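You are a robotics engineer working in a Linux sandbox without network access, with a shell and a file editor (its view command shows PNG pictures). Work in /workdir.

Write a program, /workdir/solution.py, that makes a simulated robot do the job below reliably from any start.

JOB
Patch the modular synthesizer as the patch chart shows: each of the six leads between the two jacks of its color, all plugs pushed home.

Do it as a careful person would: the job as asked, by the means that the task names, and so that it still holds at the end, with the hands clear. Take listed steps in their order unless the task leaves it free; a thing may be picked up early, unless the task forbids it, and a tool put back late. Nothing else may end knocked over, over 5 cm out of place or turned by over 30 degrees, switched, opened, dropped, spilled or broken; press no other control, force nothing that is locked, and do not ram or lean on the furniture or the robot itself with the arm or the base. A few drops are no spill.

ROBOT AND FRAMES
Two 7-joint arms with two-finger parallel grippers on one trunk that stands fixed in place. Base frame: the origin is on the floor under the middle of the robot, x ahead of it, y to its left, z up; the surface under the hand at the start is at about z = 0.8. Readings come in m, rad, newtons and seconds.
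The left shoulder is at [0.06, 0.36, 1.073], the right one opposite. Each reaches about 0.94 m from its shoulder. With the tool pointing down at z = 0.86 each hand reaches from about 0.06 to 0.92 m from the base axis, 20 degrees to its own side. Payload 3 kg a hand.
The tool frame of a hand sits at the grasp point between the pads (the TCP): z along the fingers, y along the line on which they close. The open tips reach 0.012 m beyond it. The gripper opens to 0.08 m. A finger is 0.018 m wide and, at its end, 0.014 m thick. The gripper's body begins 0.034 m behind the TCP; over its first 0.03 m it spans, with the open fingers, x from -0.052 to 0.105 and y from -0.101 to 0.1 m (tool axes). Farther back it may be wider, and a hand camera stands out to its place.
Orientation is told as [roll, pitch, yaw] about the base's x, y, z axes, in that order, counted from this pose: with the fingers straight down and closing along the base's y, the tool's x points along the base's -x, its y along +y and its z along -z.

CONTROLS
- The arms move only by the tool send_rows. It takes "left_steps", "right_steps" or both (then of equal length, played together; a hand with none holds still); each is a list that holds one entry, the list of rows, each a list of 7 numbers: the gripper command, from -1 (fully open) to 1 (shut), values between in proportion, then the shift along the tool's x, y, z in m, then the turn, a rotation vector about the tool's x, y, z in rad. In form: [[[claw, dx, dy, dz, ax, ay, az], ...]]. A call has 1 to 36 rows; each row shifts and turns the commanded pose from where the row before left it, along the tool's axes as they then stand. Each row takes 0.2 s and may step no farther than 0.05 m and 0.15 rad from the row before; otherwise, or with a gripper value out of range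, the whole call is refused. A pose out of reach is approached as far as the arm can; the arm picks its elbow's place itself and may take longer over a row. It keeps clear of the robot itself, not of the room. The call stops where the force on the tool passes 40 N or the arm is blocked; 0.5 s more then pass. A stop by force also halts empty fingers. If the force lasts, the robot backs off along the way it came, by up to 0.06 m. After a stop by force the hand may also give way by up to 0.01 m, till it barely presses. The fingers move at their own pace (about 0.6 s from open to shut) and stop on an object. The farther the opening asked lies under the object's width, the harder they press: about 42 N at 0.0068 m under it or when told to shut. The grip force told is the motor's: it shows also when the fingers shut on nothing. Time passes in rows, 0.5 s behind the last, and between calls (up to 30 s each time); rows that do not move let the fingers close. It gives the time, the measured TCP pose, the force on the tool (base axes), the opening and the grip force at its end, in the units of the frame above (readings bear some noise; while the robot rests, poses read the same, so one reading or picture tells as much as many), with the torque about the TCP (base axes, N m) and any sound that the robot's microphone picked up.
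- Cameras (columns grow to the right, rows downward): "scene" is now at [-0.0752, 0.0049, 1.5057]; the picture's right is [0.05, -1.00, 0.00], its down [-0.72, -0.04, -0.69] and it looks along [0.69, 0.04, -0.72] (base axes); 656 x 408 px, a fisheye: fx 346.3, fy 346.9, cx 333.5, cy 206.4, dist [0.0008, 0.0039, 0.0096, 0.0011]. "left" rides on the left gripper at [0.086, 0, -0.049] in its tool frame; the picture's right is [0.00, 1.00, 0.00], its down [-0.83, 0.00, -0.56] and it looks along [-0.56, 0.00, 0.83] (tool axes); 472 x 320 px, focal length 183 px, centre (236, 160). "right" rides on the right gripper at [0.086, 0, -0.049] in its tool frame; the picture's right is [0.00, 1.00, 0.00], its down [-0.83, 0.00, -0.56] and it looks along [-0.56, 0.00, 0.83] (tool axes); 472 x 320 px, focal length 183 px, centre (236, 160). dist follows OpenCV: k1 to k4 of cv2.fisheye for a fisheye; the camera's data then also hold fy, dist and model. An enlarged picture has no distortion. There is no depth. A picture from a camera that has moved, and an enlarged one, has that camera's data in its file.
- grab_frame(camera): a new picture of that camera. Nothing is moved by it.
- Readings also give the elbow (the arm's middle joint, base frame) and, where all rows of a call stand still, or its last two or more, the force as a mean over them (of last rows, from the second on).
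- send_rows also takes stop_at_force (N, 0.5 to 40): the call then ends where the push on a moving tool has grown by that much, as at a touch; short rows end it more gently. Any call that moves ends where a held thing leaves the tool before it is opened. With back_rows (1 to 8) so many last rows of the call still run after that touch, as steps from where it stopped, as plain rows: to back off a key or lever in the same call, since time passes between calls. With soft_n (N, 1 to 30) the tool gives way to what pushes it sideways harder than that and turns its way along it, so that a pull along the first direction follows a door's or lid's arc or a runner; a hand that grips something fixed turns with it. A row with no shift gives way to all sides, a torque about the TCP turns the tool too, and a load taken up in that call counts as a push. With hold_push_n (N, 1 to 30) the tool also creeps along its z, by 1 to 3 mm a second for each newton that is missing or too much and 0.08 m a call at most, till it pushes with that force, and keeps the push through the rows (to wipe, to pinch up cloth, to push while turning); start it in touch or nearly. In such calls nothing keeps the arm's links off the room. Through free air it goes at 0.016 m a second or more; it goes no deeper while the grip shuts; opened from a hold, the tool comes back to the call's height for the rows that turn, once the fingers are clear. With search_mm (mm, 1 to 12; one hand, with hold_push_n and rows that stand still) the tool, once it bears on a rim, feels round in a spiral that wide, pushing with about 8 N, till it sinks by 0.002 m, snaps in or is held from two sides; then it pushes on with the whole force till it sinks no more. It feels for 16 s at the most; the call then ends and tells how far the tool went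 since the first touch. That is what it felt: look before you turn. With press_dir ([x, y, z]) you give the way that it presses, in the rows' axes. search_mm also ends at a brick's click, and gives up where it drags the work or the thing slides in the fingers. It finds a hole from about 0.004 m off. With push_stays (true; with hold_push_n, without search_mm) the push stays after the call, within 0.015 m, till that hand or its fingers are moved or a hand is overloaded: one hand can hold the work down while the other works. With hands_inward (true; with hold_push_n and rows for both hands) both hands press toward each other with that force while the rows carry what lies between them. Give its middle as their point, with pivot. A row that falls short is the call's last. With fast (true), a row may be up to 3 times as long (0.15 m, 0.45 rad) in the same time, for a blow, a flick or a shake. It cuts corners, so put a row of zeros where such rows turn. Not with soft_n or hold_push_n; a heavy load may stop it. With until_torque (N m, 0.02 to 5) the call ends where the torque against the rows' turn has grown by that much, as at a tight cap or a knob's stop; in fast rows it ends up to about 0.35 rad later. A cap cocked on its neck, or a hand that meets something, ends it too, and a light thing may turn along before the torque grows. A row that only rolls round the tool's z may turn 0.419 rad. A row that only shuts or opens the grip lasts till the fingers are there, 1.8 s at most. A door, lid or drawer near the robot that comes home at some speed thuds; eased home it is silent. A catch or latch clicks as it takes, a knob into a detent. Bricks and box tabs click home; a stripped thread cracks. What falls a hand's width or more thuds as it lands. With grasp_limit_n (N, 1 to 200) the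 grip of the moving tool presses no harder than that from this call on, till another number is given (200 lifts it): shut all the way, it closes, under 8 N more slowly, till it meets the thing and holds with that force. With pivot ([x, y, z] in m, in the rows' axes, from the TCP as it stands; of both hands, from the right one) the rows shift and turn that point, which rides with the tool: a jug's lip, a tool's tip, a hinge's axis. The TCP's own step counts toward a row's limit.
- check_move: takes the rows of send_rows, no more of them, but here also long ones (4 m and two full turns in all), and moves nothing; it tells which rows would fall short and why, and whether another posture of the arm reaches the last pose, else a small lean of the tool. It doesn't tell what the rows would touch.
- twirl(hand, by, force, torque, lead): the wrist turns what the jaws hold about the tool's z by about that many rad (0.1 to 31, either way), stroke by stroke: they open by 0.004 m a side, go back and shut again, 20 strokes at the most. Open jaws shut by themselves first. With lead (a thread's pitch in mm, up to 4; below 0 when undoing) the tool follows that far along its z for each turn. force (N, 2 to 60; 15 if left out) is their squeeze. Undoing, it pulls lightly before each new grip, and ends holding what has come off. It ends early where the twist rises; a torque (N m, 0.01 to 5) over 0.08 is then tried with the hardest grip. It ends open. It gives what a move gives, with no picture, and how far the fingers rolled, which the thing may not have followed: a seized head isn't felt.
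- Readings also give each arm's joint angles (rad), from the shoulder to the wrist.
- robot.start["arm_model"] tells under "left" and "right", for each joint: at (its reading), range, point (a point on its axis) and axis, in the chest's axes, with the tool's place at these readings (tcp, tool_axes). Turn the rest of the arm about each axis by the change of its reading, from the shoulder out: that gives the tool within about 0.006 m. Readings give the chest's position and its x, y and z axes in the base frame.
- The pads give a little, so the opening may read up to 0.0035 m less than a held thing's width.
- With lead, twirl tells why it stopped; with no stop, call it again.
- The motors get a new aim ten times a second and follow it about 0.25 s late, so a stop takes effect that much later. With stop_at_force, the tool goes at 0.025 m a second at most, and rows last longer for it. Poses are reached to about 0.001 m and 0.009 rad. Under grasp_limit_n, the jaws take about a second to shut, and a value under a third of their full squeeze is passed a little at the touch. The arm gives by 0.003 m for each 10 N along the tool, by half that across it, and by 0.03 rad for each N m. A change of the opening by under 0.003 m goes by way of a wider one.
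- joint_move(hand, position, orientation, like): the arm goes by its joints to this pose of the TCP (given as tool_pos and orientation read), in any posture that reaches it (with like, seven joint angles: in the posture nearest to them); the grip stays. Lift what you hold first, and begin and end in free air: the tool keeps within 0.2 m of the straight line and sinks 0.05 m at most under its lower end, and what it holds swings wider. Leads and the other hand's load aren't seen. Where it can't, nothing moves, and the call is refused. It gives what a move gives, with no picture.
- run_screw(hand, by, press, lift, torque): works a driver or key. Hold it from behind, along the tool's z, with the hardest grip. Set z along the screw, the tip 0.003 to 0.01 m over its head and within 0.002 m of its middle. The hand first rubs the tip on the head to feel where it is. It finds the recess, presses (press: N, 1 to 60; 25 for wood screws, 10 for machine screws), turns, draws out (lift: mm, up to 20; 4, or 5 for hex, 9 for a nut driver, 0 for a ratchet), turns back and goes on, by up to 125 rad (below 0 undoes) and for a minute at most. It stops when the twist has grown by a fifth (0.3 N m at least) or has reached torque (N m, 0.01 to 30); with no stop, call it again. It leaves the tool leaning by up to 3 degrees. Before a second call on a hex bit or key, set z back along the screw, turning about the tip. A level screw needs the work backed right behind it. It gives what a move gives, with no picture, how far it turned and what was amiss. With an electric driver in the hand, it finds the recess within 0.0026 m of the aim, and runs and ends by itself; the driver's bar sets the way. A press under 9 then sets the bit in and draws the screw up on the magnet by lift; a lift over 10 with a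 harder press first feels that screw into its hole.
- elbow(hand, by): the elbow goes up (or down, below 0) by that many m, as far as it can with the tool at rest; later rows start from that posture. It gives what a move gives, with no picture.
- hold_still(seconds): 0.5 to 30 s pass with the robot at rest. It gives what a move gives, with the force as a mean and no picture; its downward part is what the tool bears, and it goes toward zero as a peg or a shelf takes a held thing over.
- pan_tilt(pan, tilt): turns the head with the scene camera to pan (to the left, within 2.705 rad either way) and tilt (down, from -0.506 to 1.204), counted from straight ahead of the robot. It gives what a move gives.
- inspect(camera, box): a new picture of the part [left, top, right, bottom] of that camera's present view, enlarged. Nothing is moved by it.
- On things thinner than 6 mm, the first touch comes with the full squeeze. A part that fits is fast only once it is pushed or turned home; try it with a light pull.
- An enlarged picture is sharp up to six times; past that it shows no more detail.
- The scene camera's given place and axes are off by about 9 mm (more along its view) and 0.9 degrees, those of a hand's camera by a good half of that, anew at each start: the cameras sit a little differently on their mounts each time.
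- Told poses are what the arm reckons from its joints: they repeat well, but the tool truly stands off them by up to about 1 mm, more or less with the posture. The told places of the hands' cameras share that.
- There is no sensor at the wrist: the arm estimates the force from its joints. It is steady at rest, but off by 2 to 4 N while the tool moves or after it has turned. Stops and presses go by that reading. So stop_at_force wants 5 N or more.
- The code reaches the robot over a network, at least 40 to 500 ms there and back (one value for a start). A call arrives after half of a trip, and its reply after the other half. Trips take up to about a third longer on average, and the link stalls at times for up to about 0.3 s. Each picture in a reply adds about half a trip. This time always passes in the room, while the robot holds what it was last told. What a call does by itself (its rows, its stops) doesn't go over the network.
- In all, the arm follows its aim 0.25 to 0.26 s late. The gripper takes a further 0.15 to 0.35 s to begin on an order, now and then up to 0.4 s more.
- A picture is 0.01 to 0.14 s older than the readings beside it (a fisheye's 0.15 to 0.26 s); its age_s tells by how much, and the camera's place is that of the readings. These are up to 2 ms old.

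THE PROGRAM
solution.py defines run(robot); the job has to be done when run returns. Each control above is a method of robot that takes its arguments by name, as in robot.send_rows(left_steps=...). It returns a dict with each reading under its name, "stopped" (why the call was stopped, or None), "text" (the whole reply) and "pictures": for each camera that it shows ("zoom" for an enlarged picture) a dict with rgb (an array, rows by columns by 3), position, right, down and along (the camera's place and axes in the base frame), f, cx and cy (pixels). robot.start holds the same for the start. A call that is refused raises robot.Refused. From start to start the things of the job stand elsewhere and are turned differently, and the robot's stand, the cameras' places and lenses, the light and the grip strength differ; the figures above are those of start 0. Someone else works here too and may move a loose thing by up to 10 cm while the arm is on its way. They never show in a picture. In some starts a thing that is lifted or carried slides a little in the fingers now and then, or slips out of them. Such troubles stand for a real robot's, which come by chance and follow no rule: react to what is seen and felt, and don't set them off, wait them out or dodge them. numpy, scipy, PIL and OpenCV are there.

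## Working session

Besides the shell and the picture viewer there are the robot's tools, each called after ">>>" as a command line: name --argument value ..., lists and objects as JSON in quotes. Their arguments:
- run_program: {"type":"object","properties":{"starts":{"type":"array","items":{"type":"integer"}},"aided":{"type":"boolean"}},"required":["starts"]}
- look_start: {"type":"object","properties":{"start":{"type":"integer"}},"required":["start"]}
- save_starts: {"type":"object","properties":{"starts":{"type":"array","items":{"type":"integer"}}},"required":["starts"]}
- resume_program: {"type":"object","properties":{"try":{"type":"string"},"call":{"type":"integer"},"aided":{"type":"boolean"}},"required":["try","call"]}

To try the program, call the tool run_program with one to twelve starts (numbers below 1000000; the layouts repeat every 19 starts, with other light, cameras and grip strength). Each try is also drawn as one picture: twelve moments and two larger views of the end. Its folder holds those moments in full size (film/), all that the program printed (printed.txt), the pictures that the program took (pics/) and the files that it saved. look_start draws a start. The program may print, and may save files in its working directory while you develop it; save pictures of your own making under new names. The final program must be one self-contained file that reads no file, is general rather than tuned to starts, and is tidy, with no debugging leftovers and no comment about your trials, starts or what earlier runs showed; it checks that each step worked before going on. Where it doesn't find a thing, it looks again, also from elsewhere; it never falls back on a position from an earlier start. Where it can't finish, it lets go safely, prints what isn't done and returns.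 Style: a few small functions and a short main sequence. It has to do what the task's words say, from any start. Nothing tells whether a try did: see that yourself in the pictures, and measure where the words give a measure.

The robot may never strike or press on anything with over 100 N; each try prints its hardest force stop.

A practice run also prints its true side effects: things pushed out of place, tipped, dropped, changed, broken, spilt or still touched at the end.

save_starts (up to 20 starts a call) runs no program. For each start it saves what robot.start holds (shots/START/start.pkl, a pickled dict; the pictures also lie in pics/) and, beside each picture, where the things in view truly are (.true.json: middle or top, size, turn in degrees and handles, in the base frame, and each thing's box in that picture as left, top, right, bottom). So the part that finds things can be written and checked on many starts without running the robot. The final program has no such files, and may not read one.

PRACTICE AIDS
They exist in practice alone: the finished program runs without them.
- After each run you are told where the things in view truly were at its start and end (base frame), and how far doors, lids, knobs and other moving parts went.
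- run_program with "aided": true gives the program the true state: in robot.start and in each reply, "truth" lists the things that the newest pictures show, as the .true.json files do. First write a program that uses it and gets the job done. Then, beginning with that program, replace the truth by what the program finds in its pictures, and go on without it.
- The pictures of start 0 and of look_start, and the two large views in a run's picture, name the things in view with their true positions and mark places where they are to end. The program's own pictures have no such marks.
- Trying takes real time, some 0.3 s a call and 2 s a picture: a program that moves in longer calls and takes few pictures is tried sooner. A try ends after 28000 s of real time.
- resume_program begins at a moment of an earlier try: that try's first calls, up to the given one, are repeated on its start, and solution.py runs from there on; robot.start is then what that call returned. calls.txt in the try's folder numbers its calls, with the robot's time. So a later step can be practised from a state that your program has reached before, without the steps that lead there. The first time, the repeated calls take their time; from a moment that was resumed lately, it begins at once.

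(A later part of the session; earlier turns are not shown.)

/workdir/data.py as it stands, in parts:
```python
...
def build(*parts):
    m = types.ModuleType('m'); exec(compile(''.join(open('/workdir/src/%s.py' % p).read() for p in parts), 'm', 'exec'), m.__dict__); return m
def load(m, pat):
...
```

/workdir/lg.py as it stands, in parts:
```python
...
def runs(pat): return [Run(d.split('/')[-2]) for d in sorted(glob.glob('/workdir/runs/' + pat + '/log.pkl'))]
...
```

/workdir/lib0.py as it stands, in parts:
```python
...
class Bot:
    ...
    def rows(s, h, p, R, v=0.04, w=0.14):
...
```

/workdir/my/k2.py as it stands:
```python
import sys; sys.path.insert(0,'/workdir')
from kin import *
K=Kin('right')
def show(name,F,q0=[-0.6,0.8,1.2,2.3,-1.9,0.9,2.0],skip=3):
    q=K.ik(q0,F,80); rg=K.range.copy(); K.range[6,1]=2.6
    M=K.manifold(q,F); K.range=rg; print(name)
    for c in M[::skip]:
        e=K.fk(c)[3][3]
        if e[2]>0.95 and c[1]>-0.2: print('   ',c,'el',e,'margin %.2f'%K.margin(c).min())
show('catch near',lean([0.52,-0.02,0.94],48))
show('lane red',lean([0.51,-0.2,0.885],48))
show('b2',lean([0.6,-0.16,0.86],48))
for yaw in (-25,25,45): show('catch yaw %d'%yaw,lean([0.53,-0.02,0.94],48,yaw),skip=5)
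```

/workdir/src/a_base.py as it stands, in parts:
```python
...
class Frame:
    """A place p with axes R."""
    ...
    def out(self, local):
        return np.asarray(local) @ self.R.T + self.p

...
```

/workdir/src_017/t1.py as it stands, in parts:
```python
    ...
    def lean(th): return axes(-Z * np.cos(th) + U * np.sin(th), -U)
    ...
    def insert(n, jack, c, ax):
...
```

```bash
cd /workdir && sed -i '/^show(/d; /^for yaw/d' my/k2.py && cat >> my/k2.py <<'E'
show('yawed lane red, layout 2',lean([0.51,0.01,0.89],12,-40),[-0.3,0.7,1.03,1.98,-0.92,0.95,2.0])
show('yawed lane red, layout 2, -7deg',lean([0.53,0.01,0.89],12,-47),[-0.3,0.7,1.03,1.98,-0.92,0.95,2.0])
show('watch',lean([0.5,-0.22,1.0],6,0),[-1.53,0.63,1.91,2.46,-0.83,1.01,0.93])
E
python my/k2.py | awk 'NF<9 || ($0 ~ /\[ 0\.|\[-0\.|\[-1\./)' ; python - <<'E'
import json,glob,numpy as np
for s in range(19):
    T={}
    for f in glob.glob('/workdir/shots/%d/pics/*.true.json'%s):
        d=json.load(open(f)); d=d if isinstance(d,list) else d.get('things',d)
        for t in d:
            if 'plug' not in t['name'] and 'lead' not in t['name']: T[t['name']]=t
    if s==0: print(list(T))
import lg
for r in lg.runs('01[4-8]_*'):
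    if 'states' in r.log:
        S=r.log['states'][min(r.log['states'])]; R=S['panel'][1]; print(int(r.name.split('start')[1])%19,np.round(S['panel'][0][:2],2),round(np.degrees(np.arctan2(R[1][0],R[0][0])),1),end=' | ')
E
```

```text
yawed lane red, layout 2
    [ 1.99  1.7  -1.64  2.01  1.52  1.53  0.68] el [ 0.01 -0.04  1.04] margin 0.03
    [ 2.    1.51 -1.55  2.02  1.39  1.36  0.7 ] el [ 0.   -0.04  1.09] margin 0.22
    [ 1.99  1.32 -1.46  2.03  1.25  1.2   0.73] el [ 0.01 -0.04  1.14] margin 0.41
    [ 1.96  1.14 -1.37  2.04  1.09  1.06  0.79] el [ 0.02 -0.06  1.19] margin 0.59
    [ 1.91  0.97 -1.27  2.06  0.93  0.93  0.86] el [ 0.04 -0.08  1.23] margin 0.76
    [ 1.85  0.81 -1.17  2.08  0.76  0.82  0.96] el [ 0.06 -0.1   1.27] margin 0.91
    [ 1.76  0.68 -1.06  2.1   0.57  0.74  1.07] el [ 0.09 -0.12  1.29] margin 0.94
    [ 1.65  0.57 -0.94  2.11  0.39  0.69  1.19] el [ 0.11 -0.14  1.31] margin 0.89
    [ 1.51  0.49 -0.79  2.12  0.22  0.66  1.3 ] el [ 0.13 -0.16  1.32] margin 0.77
    [ 1.35  0.43 -0.63  2.12  0.07  0.64  1.41] el [ 0.15 -0.18  1.33] margin 0.67
    [ 1.18  0.39 -0.46  2.12 -0.07  0.64  1.5 ] el [ 0.17 -0.2   1.34] margin 0.58
    [ 0.99  0.36 -0.27  2.12 -0.19  0.65  1.58] el [ 0.18 -0.22  1.34] margin 0.49
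    [ 0.8   0.35 -0.08  2.12 -0.29  0.67  1.65] el [ 0.19 -0.23  1.34] margin 0.42
    [ 0.61  0.35  0.11  2.11 -0.39  0.69  1.72] el [ 0.21 -0.25  1.34] margin 0.35
    [ 0.42  0.37  0.31  2.1  -0.5   0.71  1.79] el [ 0.22 -0.26  1.34] margin 0.29
    [ 0.23  0.4   0.5   2.09 -0.6   0.75  1.86] el [ 0.24 -0.28  1.34] margin 0.22
    [ 0.06  0.45  0.69  2.08 -0.71  0.8   1.93] el [ 0.25 -0.3   1.33] margin 0.15
    [-0.1   0.53  0.87  2.07 -0.84  0.87  2.  ] el [ 0.27 -0.32  1.32] margin 0.08
    [-0.24  0.64  1.04  2.05 -0.98  0.96  2.07] el [ 0.29 -0.34  1.3 ] margin 0.01
    [-0.34  0.78  1.18  2.04 -1.12  1.08  2.13] el [ 0.32 -0.37  1.27] margin -0.06
    [-0.41  0.95  1.3   2.02 -1.26  1.22  2.18] el [ 0.34 -0.39  1.24] margin -0.11
    [-0.45  1.13  1.41  2.02 -1.4   1.37  2.22] el [ 0.36 -0.41  1.2 ] margin -0.14
    [-0.47  1.31  1.51  2.01 -1.53  1.54  2.23] el [ 0.37 -0.43  1.15] margin -0.15
    [-0.47  1.51  1.6   2.01 -1.66  1.7   2.23] el [ 0.38 -0.43  1.1 ] margin -0.15
    [-0.46  1.69  1.7   2.02 -1.8   1.86  2.2 ] el [ 0.38 -0.43  1.04] margin -0.13
yawed lane red, layout 2, -7deg
    [ 1.92  1.68 -1.65  1.94  1.5   1.54  0.8 ] el [ 0.03 -0.04  1.04] margin 0.04
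    [ 1.92  1.5  -1.55  1.94  1.36  1.38  0.82] el [ 0.03 -0.04  1.09] margin 0.23
    [ 1.91  1.31 -1.45  1.95  1.21  1.22  0.86] el [ 0.03 -0.04  1.14] margin 0.41
    [ 1.88  1.14 -1.35  1.97  1.06  1.08  0.92] el [ 0.05 -0.06  1.19] margin 0.59
    [ 1.83  0.97 -1.24  1.99  0.89  0.96  1.  ] el [ 0.06 -0.07  1.23] margin 0.76
    [ 1.76  0.82 -1.13  2.    0.71  0.86  1.09] el [ 0.08 -0.09  1.26] margin 0.90
    [ 1.67  0.7  -1.01  2.02  0.53  0.78  1.2 ] el [ 0.11 -0.12  1.29] margin 0.88
    [ 1.55  0.59 -0.88  2.04  0.36  0.73  1.32] el [ 0.13 -0.14  1.31] margin 0.76
    [ 1.41  0.51 -0.73  2.04  0.19  0.71  1.42] el [ 0.15 -0.16  1.32] margin 0.65
    [ 1.25  0.46 -0.56  2.05  0.04  0.7   1.52] el [ 0.17 -0.18  1.33] margin 0.55
    [ 1.07  0.42 -0.38  2.05 -0.09  0.7   1.61] el [ 0.18 -0.2   1.33] margin 0.46
    [ 0.89  0.4  -0.19  2.04 -0.21  0.71  1.69] el [ 0.2  -0.22  1.33] margin 0.38
    [ 0.7   0.39  0.    2.04 -0.32  0.73  1.77] el [ 0.21 -0.23  1.33] margin 0.31
    [ 0.52  0.4   0.2   2.03 -0.43  0.75  1.84] el [ 0.22 -0.25  1.33] margin 0.24
    [ 0.33  0.43  0.39  2.02 -0.53  0.78  1.9 ] el [ 0.24 -0.27  1.33] margin 0.17
    [ 0.15  0.47  0.58  2.01 -0.65  0.83  1.97] el [ 0.26 -0.28  1.32] margin 0.10
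    [-0.01  0.54  0.77  2.   -0.77  0.89  2.05] el [ 0.27 -0.3   1.31] margin 0.03
    [-0.15  0.63  0.94  1.98 -0.91  0.97  2.12] el [ 0.29 -0.33  1.3 ] margin -0.04
    [-0.27  0.76  1.1   1.97 -1.05  1.08  2.18] el [ 0.32 -0.35  1.28] margin -0.11
    [-0.35  0.91  1.24  1.95 -1.19  1.2   2.24] el [ 0.34 -0.38  1.25] margin -0.16
    [-0.41  1.08  1.36  1.94 -1.33  1.35  2.28] el [ 0.36 -0.4   1.21] margin -0.20
    [-0.44  1.26  1.47  1.94 -1.47  1.51  2.3 ] el [ 0.37 -0.41  1.16] margin -0.22
    [-0.45  1.45  1.57  1.94 -1.61  1.67  2.3 ] el [ 0.38 -0.42  1.11] margin -0.23
    [-0.44  1.63  1.67  1.94 -1.75  1.83  2.29] el [ 0.38 -0.42  1.06] margin -0.21
watch
    [-2.54  0.21  2.86  2.52 -0.14  0.73  0.42] el [ 0.08 -0.37  1.4 ] margin 0.01
    [-2.34  0.23  2.65  2.52 -0.21  0.73  0.47] el [ 0.09 -0.39  1.4 ] margin 0.21
    [-2.14  0.26  2.45  2.52 -0.29  0.75  0.53] el [ 0.09 -0.4   1.39] margin 0.41
    [-1.95  0.31  2.27  2.51 -0.39  0.77  0.6 ] el [ 0.1  -0.43  1.39] margin 0.52
    [-1.78  0.39  2.1   2.5  -0.52  0.81  0.7 ] el [ 0.11 -0.45  1.38] margin 0.54
    [-1.64  0.51  1.97  2.49 -0.67  0.88  0.8 ] el [ 0.13 -0.49  1.37] margin 0.55
    [-1.53  0.66  1.89  2.47 -0.83  0.98  0.91] el [ 0.15 -0.53  1.34] margin 0.57
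    [-1.44  0.83  1.84  2.45 -0.98  1.11  1.01] el [ 0.17 -0.57  1.3 ] margin 0.59
    [-1.37  1.02  1.83  2.43 -1.11  1.27  1.09] el [ 0.19 -0.6   1.26] margin 0.61
    [-1.31  1.22  1.84  2.41 -1.23  1.43  1.15] el [ 0.21 -0.62  1.2 ] margin 0.51
    [-1.25  1.42  1.87  2.4  -1.34  1.61  1.19] el [ 0.23 -0.63  1.15] margin 0.31
    [-1.18  1.61  1.91  2.4  -1.45  1.79  1.22] el [ 0.25 -0.62  1.09] margin 0.11
[]
0 [ 0.65 -0.21] 1.4 | 6 [ 0.69 -0.39] 2.2 | 13 [ 0.58 -0.34] 7.1 | 0 [ 0.65 -0.21] 1.5 | 6 [ 0.69 -0.39] 1.9 | 13 [ 0.58 -0.34] 6.8 | 2 [ 0.58 -0.17] -5.2 | 0 [ 0.65 -0.21] 1.3 | 6 [ 0.69 -0.39] 1.9 | 13 [ 0.58 -0.34] 6.8 | 3 [ 0.65 -0.35] -1.6 | 7 [ 0.64 -0.31] -2.9 | 10 [ 0.62 -0.25] -2.5 | 12 [ 0.58 -0.24] 0.6 | 18 [ 0.64 -0.23] 0.2 | 16 [ 0.68 -0.34] -6.3 | 
```

```bash
cd /workdir && cat > my/h.py <<'E'
import sys; sys.path.insert(0,'/workdir')
from lg import *
import data
m=data.build('a_base','b_panel')
for r in runs(sys.argv[1]):
    print(r.name); rows={}
    for f in r.log['fits']:
        if f['where'].endswith('check_plugs'):
            P=m.Frame(*[x for x in r.log['refits'] if x['call']<=f['call'] and x['new']][-1]['new'])
            j=np.linalg.norm(P.out(m.JACKS)-f['guess'][0],axis=1).argmin()
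            rows.setdefault(f['views'][0]['n'],{})[j]='%+.1f/%d'%((f['plug'][0]-f['guess'][0])[2]*1000,f['scores'][0]*10)
    for z,row in rows.items(): print(' z%3d'%z,' '.join(row.get(j,'').rjust(7) for j in (6,11,13,5,12,4,1,7,10,2,9,0)))
E
echo "        pb7     pf5     of7     ob6     bf6     bb5     yb2     yf1     gf4     gb3     rf3     rb1"; python my/h.py '018_start[25][2469]'; python my/h.py 018_start37; grep -n "pushed\|^-- plug_in\|push_home" runs/018_start54/printed.txt | sed -n 8,18p | cut -c1-150
```

```text
        pb7     pf5     of7     ob6     bf6     bb5     yb2     yf1     gf4     gb3     rf3     rb1
018_start22
 z 37  -0.6/8  +1.6/7                                                                                
 z 60  -0.5/7  +1.6/7  +1.0/8  +0.2/7                                                                
 z 83  -0.3/6  +1.8/7  +1.2/8  +0.4/7  +1.7/8  -0.5/7                                                
 z106  -0.8/6  +1.6/7  +1.4/7  -0.3/7  +1.7/8  -0.5/7  -1.1/6  +1.2/7                                
 z129  -0.3/6  +1.8/6  +1.3/7  +0.4/7  +1.4/8  +0.0/7  -0.4/6  +0.2/8  +1.4/7  +1.1/6                
 z150  +0.2/6  +3.8/6  +1.0/7  +0.3/7  +1.5/8  +0.4/6  -0.2/6  +0.6/7  +1.7/6  +2.0/2  +1.5/4  +0.6/5
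 z151                                                                          -0.0/6                
018_start26
 z 36  -0.3/7  +1.6/7                                                                                
 z 59  +0.1/7  +0.9/7  +1.4/8  -0.4/8                                                                
 z 84  +0.0/5  +1.4/7  +1.3/7  +1.5/6  +1.1/8  -1.3/7                                                
 z107  -1.9/5  +1.5/7  +1.4/7  +0.9/7  +1.6/8  -1.2/7  +0.0/7  +0.8/8                                
 z132  +0.1/4  +1.1/6  +0.8/7  -1.1/5  +1.4/8  -1.5/7  +0.3/7  +0.6/8  +0.3/6  +1.0/6                
 z153  +0.3/4  +1.2/6  +1.6/7  +0.2/6  +1.0/8  -1.6/7  +0.4/7  +0.4/8  +1.4/6  +0.1/2  +0.8/6  +0.1/6
 z154                                                                          +0.4/8                
018_start29
 z 37  +0.6/7  +8.3/7                                                                                
 z 60  +1.3/7  +8.3/7  +0.9/8  -0.6/7                                                                
 z 85  +1.1/6  +7.7/7  +0.5/7  -0.5/6  +0.5/8  -1.0/7                                                
 z110  +1.4/5  +8.0/7  +0.4/8  -0.1/7  +1.6/8  -1.0/7  -0.7/7  +1.5/8                                
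 z135  +1.9/5  +8.5/7  +0.7/7  +0.1/7  +0.9/8  -1.0/7  -0.9/7  +1.2/8  +0.1/7  +0.5/7                
 z158  +1.2/5  +8.3/7  +0.8/8  -1.4/7  +1.6/8  -0.8/7  -0.9/7  +0.7/8  +0.4/7  -0.1/3  +0.2/5  -0.0/7
018_start54
 z 38  -0.3/7  +1.2/6                                                                                
 z 63  -0.1/7  +1.0/7  +3.4/7  +0.2/7                                                                
 z 86  -0.8/6  +0.6/7  +3.6/8  +0.6/7  +1.1/8  -1.2/7                                                
 z115  -0.2/5  +1.4/7  +3.5/8  +0.5/7  +0.8/8  -1.9/7  +0.1/6  +0.3/8                                
 z136  -0.6/5  +0.6/6  +3.0/7  +0.9/6  +1.2/8  -1.7/7  +0.9/7  -0.1/8  +1.0/6  +3.0/5                
 z157  -0.4/5  +0.2/6  +3.4/8  +0.8/6  +0.9/8  -2.1/7  +0.2/7  +0.4/8  +0.8/6  -0.2/2  +2.0/6  +0.2/5
 z158                                                                          +0.2/7                
018_start37
 z 38  +0.0/8  +1.0/7                                                                                
 z 63  +0.0/8  +0.2/7  +0.2/8  +0.2/7                                                                
 z 86  -1.9/6  +0.1/7  +0.2/8  +0.1/7  +2.0/8  -0.5/8                                                
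 z111  -2.0/5  +0.0/7  -0.0/8  -0.7/8  +1.8/8  -0.4/8  -1.4/7  +1.0/8                                
 z136  -2.1/6  +0.4/7  -0.2/8  -0.7/8  +1.7/8  -0.6/8  -1.6/7  -0.7/8  -0.8/7  -0.5/7                
 z157  -1.3/5  +0.4/7  +0.2/8  +0.0/7  +1.9/8  -0.5/7  -1.3/7  +0.0/8  -0.2/7  -0.6/4  +0.2/5  -0.4/8
71:   #178 plug_in/push_home send_rows ['heard: snap']
72:   pushed [-0.311 -0.338 13.479] [ 2.4 -3.  12.3]
80:-- plug_in orange 5 #188 t 294.2
84:   #201 plug_in/push_home send_rows ['heard: snap']
85:   pushed [ 0.096 -0.165 15.197] [ 1.3 -0.7 11.4]
114:-- plug_in blue 12 #242 t 380.0
118:   #255 plug_in/push_home send_rows ['heard: snap']
119:   pushed [-0.56  -0.004 13.6  ] [ 0.1  0.5 22.3]
127:-- plug_in blue 4 #265 t 416.0
131:   #278 plug_in/push_home send_rows ['heard: snap']
132:   pushed [ 0.114 -0.253 15.382] [-4.1 -1.7 16.2]
```

```bash
cd /workdir && wc -l src/*.py && cat src/a_base.py
```

```text
  218 src/a_base.py
  120 src/b_panel.py
  134 src/b_plug.py
  137 src/c_survey.py
  216 src/d_steps.py
   74 src/dbg.py
   87 src/e_main.py
   77 src/t1.py
   82 src/t2.py
 1145 total
"""Patches the modular synthesizer as its patch chart shows.

The left hand lifts a lead by one plug. The right hand takes the hanging plug and pushes it home,
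then takes the other plug from the left hand and pushes that home too.
"""
import contextlib
import functools
import itertools

import cv2
import numpy as np
from scipy.optimize import least_squares
from scipy.spatial.transform import Rotation

X, Y, Z = np.eye(3)


class Setback(Exception):
    """A step did not work out."""


# ---------------------------------------------------------------- geometry

def unit(v):
    v = np.asarray(v, float)
    return v / np.linalg.norm(v, axis=-1, keepdims=True)


def turn(rotvec):
    return Rotation.from_rotvec(rotvec).as_matrix()


def turn_between(a, b):
    return Rotation.from_matrix(a.T @ b).as_rotvec()


def axes(z, x):
    """Right-handed axes with the given z and an x as near to the given one as can be."""
    z = unit(z)
    y = unit(np.cross(z, x))
    return np.stack([np.cross(y, z), y, z], 1)


class Frame:
    """A place p with axes R."""

    def __init__(self, p, R=np.eye(3)):
        self.p, self.R = np.array(p, float), np.array(R, float)
        self.x, self.y, self.z = self.R.T

    def out(self, local):
        return np.asarray(local) @ self.R.T + self.p

    def into(self, points):
        return (np.asarray(points) - self.p) @ self.R

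    def shifted(self, by):
        return Frame(self.p + by, self.R)

    def inverse(self):
        return Frame(-self.p @ self.R, self.R.T)

    def apart(self, other):
        """The distance and the angle to another frame."""
        return np.linalg.norm([other.p - self.p, turn_between(self.R, other.R)], axis=1)

    def __matmul__(self, inner):
        return Frame(self.out(inner.p), self.R @ inner.R)


# ---------------------------------------------------------------- the robot

DOWN = axes(-Z, -X)
CAMERA = Frame([0.086, 0.0, -0.0486], axes([-0.562, 0.0, 0.827], Y))
SHOULDERS = {"left": np.array([0.06, 0.36, 1.073]), "right": np.array([0.06, -0.36, 1.073])}
PARKED = {"left": Frame([0.45, 0.3, 1.1], DOWN), "right": Frame([0.45, -0.6, 1.1], DOWN)}
# The right elbow has to stand outward, or the wrist can't bend far enough to come at a plug from the front.
POSTURES = {"left": [0.1, -0.5, 0.0, 2.5, 0.0, 1.2, 0.1], "right": [-2.1, 1.15, 1.8, 2.3, -1.1, 1.4, 0.1]}
BLACK_LEVEL = np.array([6, 8, 23], np.float32)


class View:
    """A hand camera's picture; mount corrects the camera's told place and axes, gains its color cast."""

    def __init__(self, picture, mount, gains=1.0):
        self.picture, self.gains = picture, np.float32(gains)
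        self.focal, self.centre = picture["f"], np.array([picture["cx"], picture["cy"]]) - 0.5
        told = Frame(picture["position"], axes(picture["along"], picture["right"]))
        self.eye = told @ Frame(mount[:3], turn(mount[3:]))

    def rgb(self):
        return np.maximum(self.picture["rgb"] - BLACK_LEVEL, 0) / (255 - BLACK_LEVEL) * self.gains

    def gray(self):
        return self.rgb.mean(2)

    def project(self, points):
        seen = self.eye.into(points)
        return self.centre + self.focal * seen[..., :2] / np.maximum(seen[..., 2:], 1e-3)

    def sample(self, image, points):
        pixels = self.project(points).astype(np.float32)
        return cv2.remap(image, pixels[..., 0], pixels[..., 1], cv2.INTER_LINEAR)


class Arm:
    """One arm: aim is its commanded pose, gap its commanded opening, grasp the held plug in the tool's frame."""

    def __init__(self, rig, name):
        self.rig, self.name = rig, name
        self.bias, self.mount, self.gains = np.zeros(3), np.zeros(6), np.ones(3)
        self.bias = rig.state["pictures"][name]["position"] - (self.pose @ CAMERA).p
        self.aim, self.gap, self.grasp = self.pose, 0.08, None

    def read(self, what):
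        return np.array(self.rig.state[f"{self.name}_{what}"])

    @property
    def pose(self):
        R = Rotation.from_euler("xyz", self.read("orientation")).as_matrix() @ DOWN
        return Frame(self.read("tool_pos") + self.bias, R)

    @property
    def holding(self):
        return self.gap == 0 and self.read("finger_gap") > 0.001

    def within_reach(self, goal):
        """The goal, drawn toward the shoulder if the wrist would have to be too far from it."""
        way = goal.out(-Z * 0.207) - SHOULDERS[self.name]
        way -= 0.088 * unit(way - goal.z * (way @ goal.z))
        return goal.shifted(-unit(way) * max(0.0, np.linalg.norm(way) - 0.71))

    def rows_to(self, goal, count):
        shift, spin = self.aim.into(goal.p) / count, turn_between(self.aim.R, goal.R) / count
        self.aim = goal
        return [np.r_[1 - self.gap / 0.04, shift @ turn(spin * i), spin].tolist() for i in range(count)]

    def move(self, *path, **options):
        self.rig.move({self: path}, **options)

    def raised(self, height):
        return self.within_reach(self.aim.shifted(Z * max(0.0, height - self.aim.p[2])))

    def park(self):
        """Goes up and out of the way, and takes up its usual posture again, since the elbow wanders."""
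        goal = PARKED[self.name]
        self.move(self.raised(1.03), goal, step=0.045, touching=True)
        with contextlib.suppress(Setback):
            self.rig.call("joint_move", hand=self.name, position=goal.p.tolist(), orientation=[0, 0, 0],
                          like=POSTURES[self.name])
        self.aim = self.pose

    def grip(self, gap):
        self.gap = gap
        self.rig.call("send_rows", **{f"{self.name}_steps": [self.rows_to(self.aim, 1)]})

    def look(self, point, size):
        """An enlarged picture that spans at least size (m) around the point."""
        seen, middle = (self.pose @ CAMERA).into(point), np.array([236.0, 160.0])
        half = middle * np.clip(183 * size / 320 / seen[2], 0.17, 1.0)
        centre = np.clip(middle + 183 * seen[:2] / seen[2], half, 2 * middle - half)
        box = np.r_[centre - half, centre + half].round().astype(int).tolist()
        if not self.rig.resting:
            self.rig.call("hold_still", seconds=0.5)
        return View(self.rig.call("inspect", camera=self.name, box=box)["pictures"]["zoom"], self.mount, self.gains)


class Rig:
    """The robot with its latest readings, and what it knows of the job."""

    def __init__(self, robot):
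        self.robot, self.state, self.resting = robot, dict(robot.start), True
        self.left, self.right = Arm(self, "left"), Arm(self, "right")
        self.panel, self.labels = None, []
        self.chart = {}  # the two jacks of each color
        self.plugged = {}  # for each jack with a plug in it, whether that is home
        self.heard = ""  # the sounds since the plugs were last checked
        self.spot = None  # the left hand's pose where it last took a lead from the table

    def call(self, control, **arguments):
        try:
            reply = getattr(self.robot, control)(**arguments)
        except self.robot.Refused as refusal:
            raise Setback(str(refusal)) from refusal
        self.state.update(reply)
        self.resting = control in ("hold_still", "inspect")
        self.heard += "".join(line for line in reply["text"].splitlines() if line.startswith("heard"))
        return reply

    def move(self, paths, step=0.03, touching=False, **options):
        """Takes the arms through their poses together. Unless they are to be touching something, they have to arrive."""
        rows = {arm: [] for arm in paths}
        for goals in zip(*paths.values()):
            count = max(max(arm.aim.apart(goal) / [step, 0.12]) for arm, goal in zip(paths, goals))
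            for arm, goal in zip(paths, goals):
                rows[arm] += arm.rows_to(goal, int(count) + 1)
        stopped = None
        for first in range(0, max(map(len, rows.values())), 36):
            steps = {f"{arm.name}_steps": [rows[arm][first:first + 36]] for arm in paths}
            stopped = stopped or self.call("send_rows", **steps, **options)["stopped"]
        if stopped or any(max(arm.aim.apart(arm.pose) / [0.015, 0.08]) > 1 for arm in paths):
            for arm in paths:
                arm.aim = arm.pose
            if not touching:
                raise Setback(f"a move was cut short ({stopped or 'out of reach'})")

    def park(self):
        self.left.park()
        self.right.park()


def viewpoint(eye, target, side):
    """The tool's pose that has its camera at the eye, facing the target, and on that side of the hand."""
    return Frame(eye, axes(target - eye, np.cross(target - eye, side))) @ CAMERA.inverse()
```

```bash
cd /workdir && cat src/d_steps.py src/e_main.py
```

```text
# ---------------------------------------------------------------- handling a lead

def hold(lean, along, across):
    """A held plug in the tool's frame: its lean from the fingers, and how far its middle lies beyond the TCP."""
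    R = turn(Y * np.radians(lean))
    return Frame(R @ [-across, 0, along], R)


CROSS_HOLD, SIDE_HOLD, REAR_HOLD = hold(90, -0.01, 0.007), hold(48, 0.0105, 0.003), hold(12, 0.0155, 0.0)
# In the panel's frame: where a lead's free end hangs to be caught, and the lane in front of the standing leads.
STATION, LANE = np.array([0.03, 0.22, 0.09]), -0.065
# A plug's axes as the left hand passes it on; the right hand holds it a quarter turn farther round.
PASSING, QUARTER = axes([-0.35, 0.35, -0.85], Y), Frame(np.zeros(3), turn(-Z * np.pi / 2))


def take(arm, plug, grasp, via):
    """Closes the hand on the plug, coming by way of a point in the tool's frame."""
    start, gap, goal = arm.aim, arm.gap, plug @ grasp.inverse()
    arm.move(goal @ Frame(via), goal, step=0.004, stop_at_force=12, touching=True)
    if arm.pose.apart(goal)[0] < 0.006:
        arm.grip(0)
    if not 0.008 < arm.read("finger_gap") < 0.014:
        arm.grip(gap)
        arm.move(start, step=0.01)
        raise Setback("the hand missed the plug")
    arm.grasp = arm.pose.inverse() @ plug


def from_above(arm, plug):
    """A lying plug's frame and the grasp for it, with the hand leaning no more than it must to reach that far."""
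    for lean in np.arange(0, 0.25, 0.02):
        rolled = Frame(plug.p, axes(plug.z, Z + lean * unit(SHOULDERS[arm.name] - plug.p)))
        grasp = CROSS_HOLD.shifted(Z * 0.023 * lean)
        hand = rolled @ grasp.inverse()
        if arm.within_reach(hand).apart(hand)[0] < 0.002:
            break
    return rolled, grasp


def lifting_way(arm, low):
    """The poses that raise a lead from the table without dragging it across its neighbours."""
    return [arm.within_reach(low.shifted(Z * up - low.x * back)) for up, back in ((0.12, 0.03), (0.27, 0.12))]


def pick_up(rig, color):
    """The left hand lifts the lead by one plug. Its fingers come down beside the thin pin, then make room."""
    left = rig.left
    guess = find_lying_plug(rig, color)
    plug, grasp = from_above(left, guess)
    left.gap = 0.02
    left.move(*(left.within_reach(plug.shifted(Z * height) @ grasp.inverse()) for height in (0.15, 0.04)))
    plug, grasp = from_above(left, see_plug([left], color, guess, LYING, 0.55))
    left.grip(0.008)
    left.move(*(plug @ Frame([height, 0, 0.013]) @ grasp.inverse() for height in (0.016, 0.003)),
              step=0.004, stop_at_force=12, touching=True)
    left.grip(0.019)
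    take(left, plug, grasp, -Z * 0.002)
    rig.spot = left.aim
    halfway, high = lifting_way(left, rig.spot)
    left.move(halfway, left.within_reach(Frame(high.p, from_left(rig, STATION, 60).R)))


def lay_down(rig):
    """Lays the lead in hand where the last one was picked up."""
    arm, other = (rig.left, rig.right) if rig.left.holding else (rig.right, rig.left)
    rig.move({arm: [arm.raised(1.12)], other: [other.raised(1.08)]}, step=0.02)
    other.grip(0.06)
    other.park()
    low = arm.within_reach(rig.spot.shifted(Z * (arm.grasp.out(Z * PIN_TIP)[2] - 0.004)))
    arm.move(*reversed(lifting_way(arm, low)), step=0.02, touching=True)
    arm.move(low, step=0.005, stop_at_force=12, touching=True)


def catch(rig, color):
    """The right hand takes the plug that hangs from the left one."""
    right, left = rig.right, rig.left
    left.move(from_left(rig, STATION + [0, 0.09, 0.212], 60))
    plug, right.gap = upright(rig, STATION), 0.06
    for distance, spread in [(0.085, 0.015)] + 3 * [(0.045, 0.004)]:
        right.move(plug.shifted(plug.x * distance) @ SIDE_HOLD.inverse())
        guess, plug = plug, see_plug([right, left], color, plug, [spread, spread, spread, 0.05, 0.05], 0.45)
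        if distance < 0.05 and plug.apart(guess)[0] < 0.003:
            break
    take(right, plug, SIDE_HOLD, SIDE_HOLD.x * 0.01)
    left.move(from_left(rig, rig.panel.into(right.aim.p) + [0, 0.16, 0.14]))


def room_in_front(rig, jack, yaw=0.0):
    """How near to a standing plug the way passes that leads from the jack to the front at this angle."""
    offsets = JACKS[list(rig.plugged)] - JACKS[jack]
    return abs(offsets[offsets[:, 0] < 0] @ turn(Z * yaw) @ Y).min(initial=1.0)


def way_in(rig, jack):
    """A plug's frame with its pin at the jack's mouth, and the way out to the lane: level where there is room."""
    level = [(yaw, 0.0) for yaw in (0.0, -0.7, 0.7) if room_in_front(rig, jack, yaw) > 0.025]
    yaw, rise = level[0] if level else (-0.43, 0.04)
    mouth = upright(rig, JACKS[jack] + Z * PIN_TIP, yaw)
    return mouth, mouth.x * (LANE - JACKS[jack][0]) / (mouth.x @ rig.panel.x) + Z * rise


def carry(rig, jack):
    """Takes the right hand along the lane and down to the start of its way in, with the left hand beside it."""
    right, left, hand = rig.right, rig.left, rig.right.grasp.inverse()
    mouth, way = way_in(rig, jack)
    places = [np.array([LANE, rig.panel.into(point)[1], 0.085]) for point in (right.aim.p, mouth.p + way)]
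    beside = [from_left(rig, place + [0, 0.2, 0.06]) for place in places]
    rig.move({right: [upright(rig, place) @ hand for place in places], left: beside})
    track_panel(rig, jack, [left])
    mouth, way = way_in(rig, jack)
    rig.move({right: [mouth.shifted(way + Z * 0.02) @ hand], left: [from_left(rig, JACKS[jack] + [-0.04, 0.195, 0.1])]})


def push_home(rig, mouth):
    """Sets the right hand's plug into the jack below it and pushes; tells whether it snapped in."""
    right, snaps = rig.right, rig.heard.count("snap")

    def depth(hand):
        return mouth.into((hand @ right.grasp).p)[2]

    right.move(*(mouth.shifted(Z * height) @ right.grasp.inverse() for height in (0.003, -0.008)),
               step=0.002, stop_at_force=8, touching=True)
    if right.holding and depth(right.pose) < 0.004:
        rig.call("send_rows", right_steps=[right.rows_to(right.aim, 3)], hold_push_n=14, search_mm=4,
                 press_dir=right.grasp.z.tolist())
        right.aim = right.pose
    if depth(right.pose) < 0.004:
        right.move(right.aim.shifted(Z * 0.008), step=0.003)
        raise Setback("the pin did not find the jack")
    for goal in (0.021, 0.025):  # deeper than the jack, since the arm gives way
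        right.move(right.aim.shifted(Z * (depth(right.aim) - goal)), step=0.003, touching=True)
        print('   pushed', mouth.into((right.pose @ right.grasp).p) * 1000, right.read('ft_force'))#DBG
        if home := rig.heard.count("snap") > snaps:
            break
    right.move(right.pose.shifted(Z * 0.0005), touching=True)
    return home


def back_out(rig, way):
    """Draws the right hand out toward the front, for a cable would catch on it if it rose."""
    above = rig.right.aim.shifted(Z * 0.02)
    rig.right.move(above.shifted(unit(way) * 0.015), above.shifted(way), step=0.006)


def plug_in(rig, color, jack):
    """The right hand brings its plug in low from the front, so that standing loops bend away behind it."""
    right, left = rig.right, rig.left
    carry(rig, jack)
    plug = see_plug([right, left], color, right.pose @ right.grasp, [0.003, 0.001, 0.003, 0.06, 0.01], 0.33)
    right.grasp = right.pose.inverse() @ plug
    mouth, way = way_in(rig, jack)
    try:
        right.move(*(mouth.shifted(way * part + Z * 0.005) @ right.grasp.inverse() for part in (1, 0)), step=0.006)
        track_panel(rig, jack, [right, left])
        rig.plugged[jack] = push_home(rig, way_in(rig, jack)[0])
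        right.grip(0.016)
    finally:
        back_out(rig, way)
        peek(rig, mouth)#DBG


def take_over(arm, giver, plug, grasp, via):
    """Takes the plug from the other hand, far enough along it to keep clear of that hand's fingers."""
    between = plug.into(giver.pose.p)[2] - grasp.inverse().p[2]
    print('   between', round(between * 1000, 1))#DBG
    take(arm, plug, grasp @ Frame(Z * np.sign(between) * max(0.0, 0.0255 - abs(between))), via)
    giver.grip(0.03)


def hand_over(rig, color, jack):
    """The right hand takes the left hand's plug from behind; the lead's other end is in this jack."""
    right, left = rig.right, rig.left
    place = [-0.1, JACKS[jack] @ [-0.7, 1, 0] + 0.097, 0.1]
    offer = left.within_reach(rig.panel @ Frame(place, PASSING) @ left.grasp.inverse())
    guess = offer @ left.grasp @ QUARTER
    ready = guess @ REAR_HOLD.inverse() @ Frame([0.04, 0, -0.03])
    right.gap = 0.024
    rig.move({left: [offer, offer], right: [ready.shifted(rig.panel.R @ [-0.03, -0.1, 0.03]), ready]})
    plug = see_plug([right], color, guess, [0.0002, 0.003, 0.003, 0.003, 0.06], 0.35, REAR_OUTLINE)
    take_over(right, left, plug, REAR_HOLD, [0.015, 0, -0.002])
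    clear = left.aim @ Frame(-Z * 0.06)
    left.move(clear, clear.shifted(rig.panel.y * 0.1 + Z * 0.03), step=0.02)


def hand_back(rig, color):
    """The left hand takes the plug by which the lead hangs from the right one."""
    right, left = rig.right, rig.left
    guess = rig.panel @ Frame([-0.08, 0.17, 0.27], PASSING)
    ready = guess @ CROSS_HOLD.inverse() @ Frame(-Z * 0.04)
    left.gap = 0.03
    rig.move({right: [right.raised(1.1), guess @ QUARTER @ right.grasp.inverse()],
              left: [ready.shifted(Y * 0.1), ready]}, step=0.015)
    plug = see_plug([right, left], color, guess, [0.001, 0.003, 0.003, 0.01, 0.06], 0.3)
    take_over(left, right, plug, CROSS_HOLD, -Z * 0.016)
    clear = right.aim @ Frame([0.04, 0, -0.03])
    right.move(clear, clear.shifted(rig.panel.R @ [-0.03, -0.1, 0.0]), step=0.015)


def unplug(rig, jack):
    """The right hand draws the plug out of this jack."""
    right = rig.right
    right.gap, right.grasp = 0.017, REAR_HOLD
    carry(rig, jack)
    mouth, way = way_in(rig, jack)
    right.move(*(mouth.shifted(by + Z * 0.006) @ REAR_HOLD.inverse() for by in (way, unit(way) * 0.015)), step=0.006)
    sunk = PIN_TIP - BODY_FRONT if rig.plugged[jack] else 0.009
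    try:
        take(right, mouth.shifted(-Z * sunk), REAR_HOLD, [0.002, 0, -0.006])
        peek(rig, mouth)#DBG
        right.move(right.aim.shifted(Z * 0.02), step=0.002)
        del rig.plugged[jack]
    finally:
        back_out(rig, way)
        peek(rig, mouth)#DBG


# ---------------------------------------------------------------- the job

def advance(rig, color):
    """Takes the next step with this lead, as the hands and the jacks now hold it."""
    jacks, left, right = rig.chart[color], rig.left.holding, rig.right.holding
    filled = sorted(rig.plugged.keys() & jacks, key=rig.plugged.get)
    # The right-hand jack comes first, unless plugs in front of it leave no room for the leaning hand.
    free = sorted(jacks - rig.plugged.keys(), key=lambda jack: (room_in_front(rig, jack) < 0.1, JACKS[jack][1]))
    if right and (left or filled):
        plug_in(rig, color, free[0])
    elif left and filled:
        hand_over(rig, color, filled[0])
    elif left:
        catch(rig, color)
    elif right:
        hand_back(rig, color)
    elif filled:
        unplug(rig, filled[0])
    else:
        pick_up(rig, color)


def step_back(rig):
    """Raises both hands a little, and takes the right one out to the front."""
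    right, left = rig.right, rig.left
    out = right.aim.shifted(rig.panel.x * min(0, LANE - 0.03 - rig.panel.into(right.aim.p)[0]) + Z * 0.04)
    rig.move({right: [out], left: [left.raised(left.aim.p[2] + 0.04)]}, step=0.01, touching=True)


def unpatched(rig):
    """The leads that are still to be done, from right to left, and those that begin in the back row early."""
    colors = [color for color, jacks in rig.chart.items() if not all(map(rig.plugged.get, jacks))]
    return sorted(colors, key=lambda color: min(JACKS[rig.chart[color]], key=lambda jack: jack[1]) @ [-2.3, 1, 0])


def patch(rig, color):
    """Plugs in both ends of the lead, going on after up to three setbacks."""
    setbacks = 0
    for _ in range(12):
        if not attempt(advance, rig, color):
            setbacks += 1
            step_back(rig)
            if rig.right.holding:
                if not rig.left.holding:
                    rig.left.park()
                watch_panel(rig, JACKS[rig.chart[color], 1].mean())
        if color not in unpatched(rig) or setbacks > 3:
            break


def let_go(rig, color):
    """Empties both hands. A lead that no jack holds is first laid back on the table."""
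    holders = [arm for arm in (rig.left, rig.right) if arm.holding]
    if holders and not rig.plugged.keys() & rig.chart[color]:
        attempt(lay_down, rig)
    for arm in holders:
        arm.grip(0.02)
    step_back(rig)


def attempt(step, *arguments):
    """Tells whether the step worked."""
    try:
        step(*arguments)
    except Setback as setback:
        print(f"Setback: {setback}.")
        return False
    return True


def run(robot):
    rig, tried = Rig(robot), []
    for _ in range(3):
        if attempt(survey, rig):
            break
    while rig.chart:
        rig.park()
        attempt(check_plugs, rig)
        color = next((color for color in unpatched(rig) if tried.count(color) < 3), None)
        if color is None:
            break
        tried.append(color)
        attempt(patch, rig, color)
        let_go(rig, color)
    rig.park()
    if undone := unpatched(rig) if rig.chart else COLORS:
        print("Not done: these leads are not patched:", ", ".join(undone))
```

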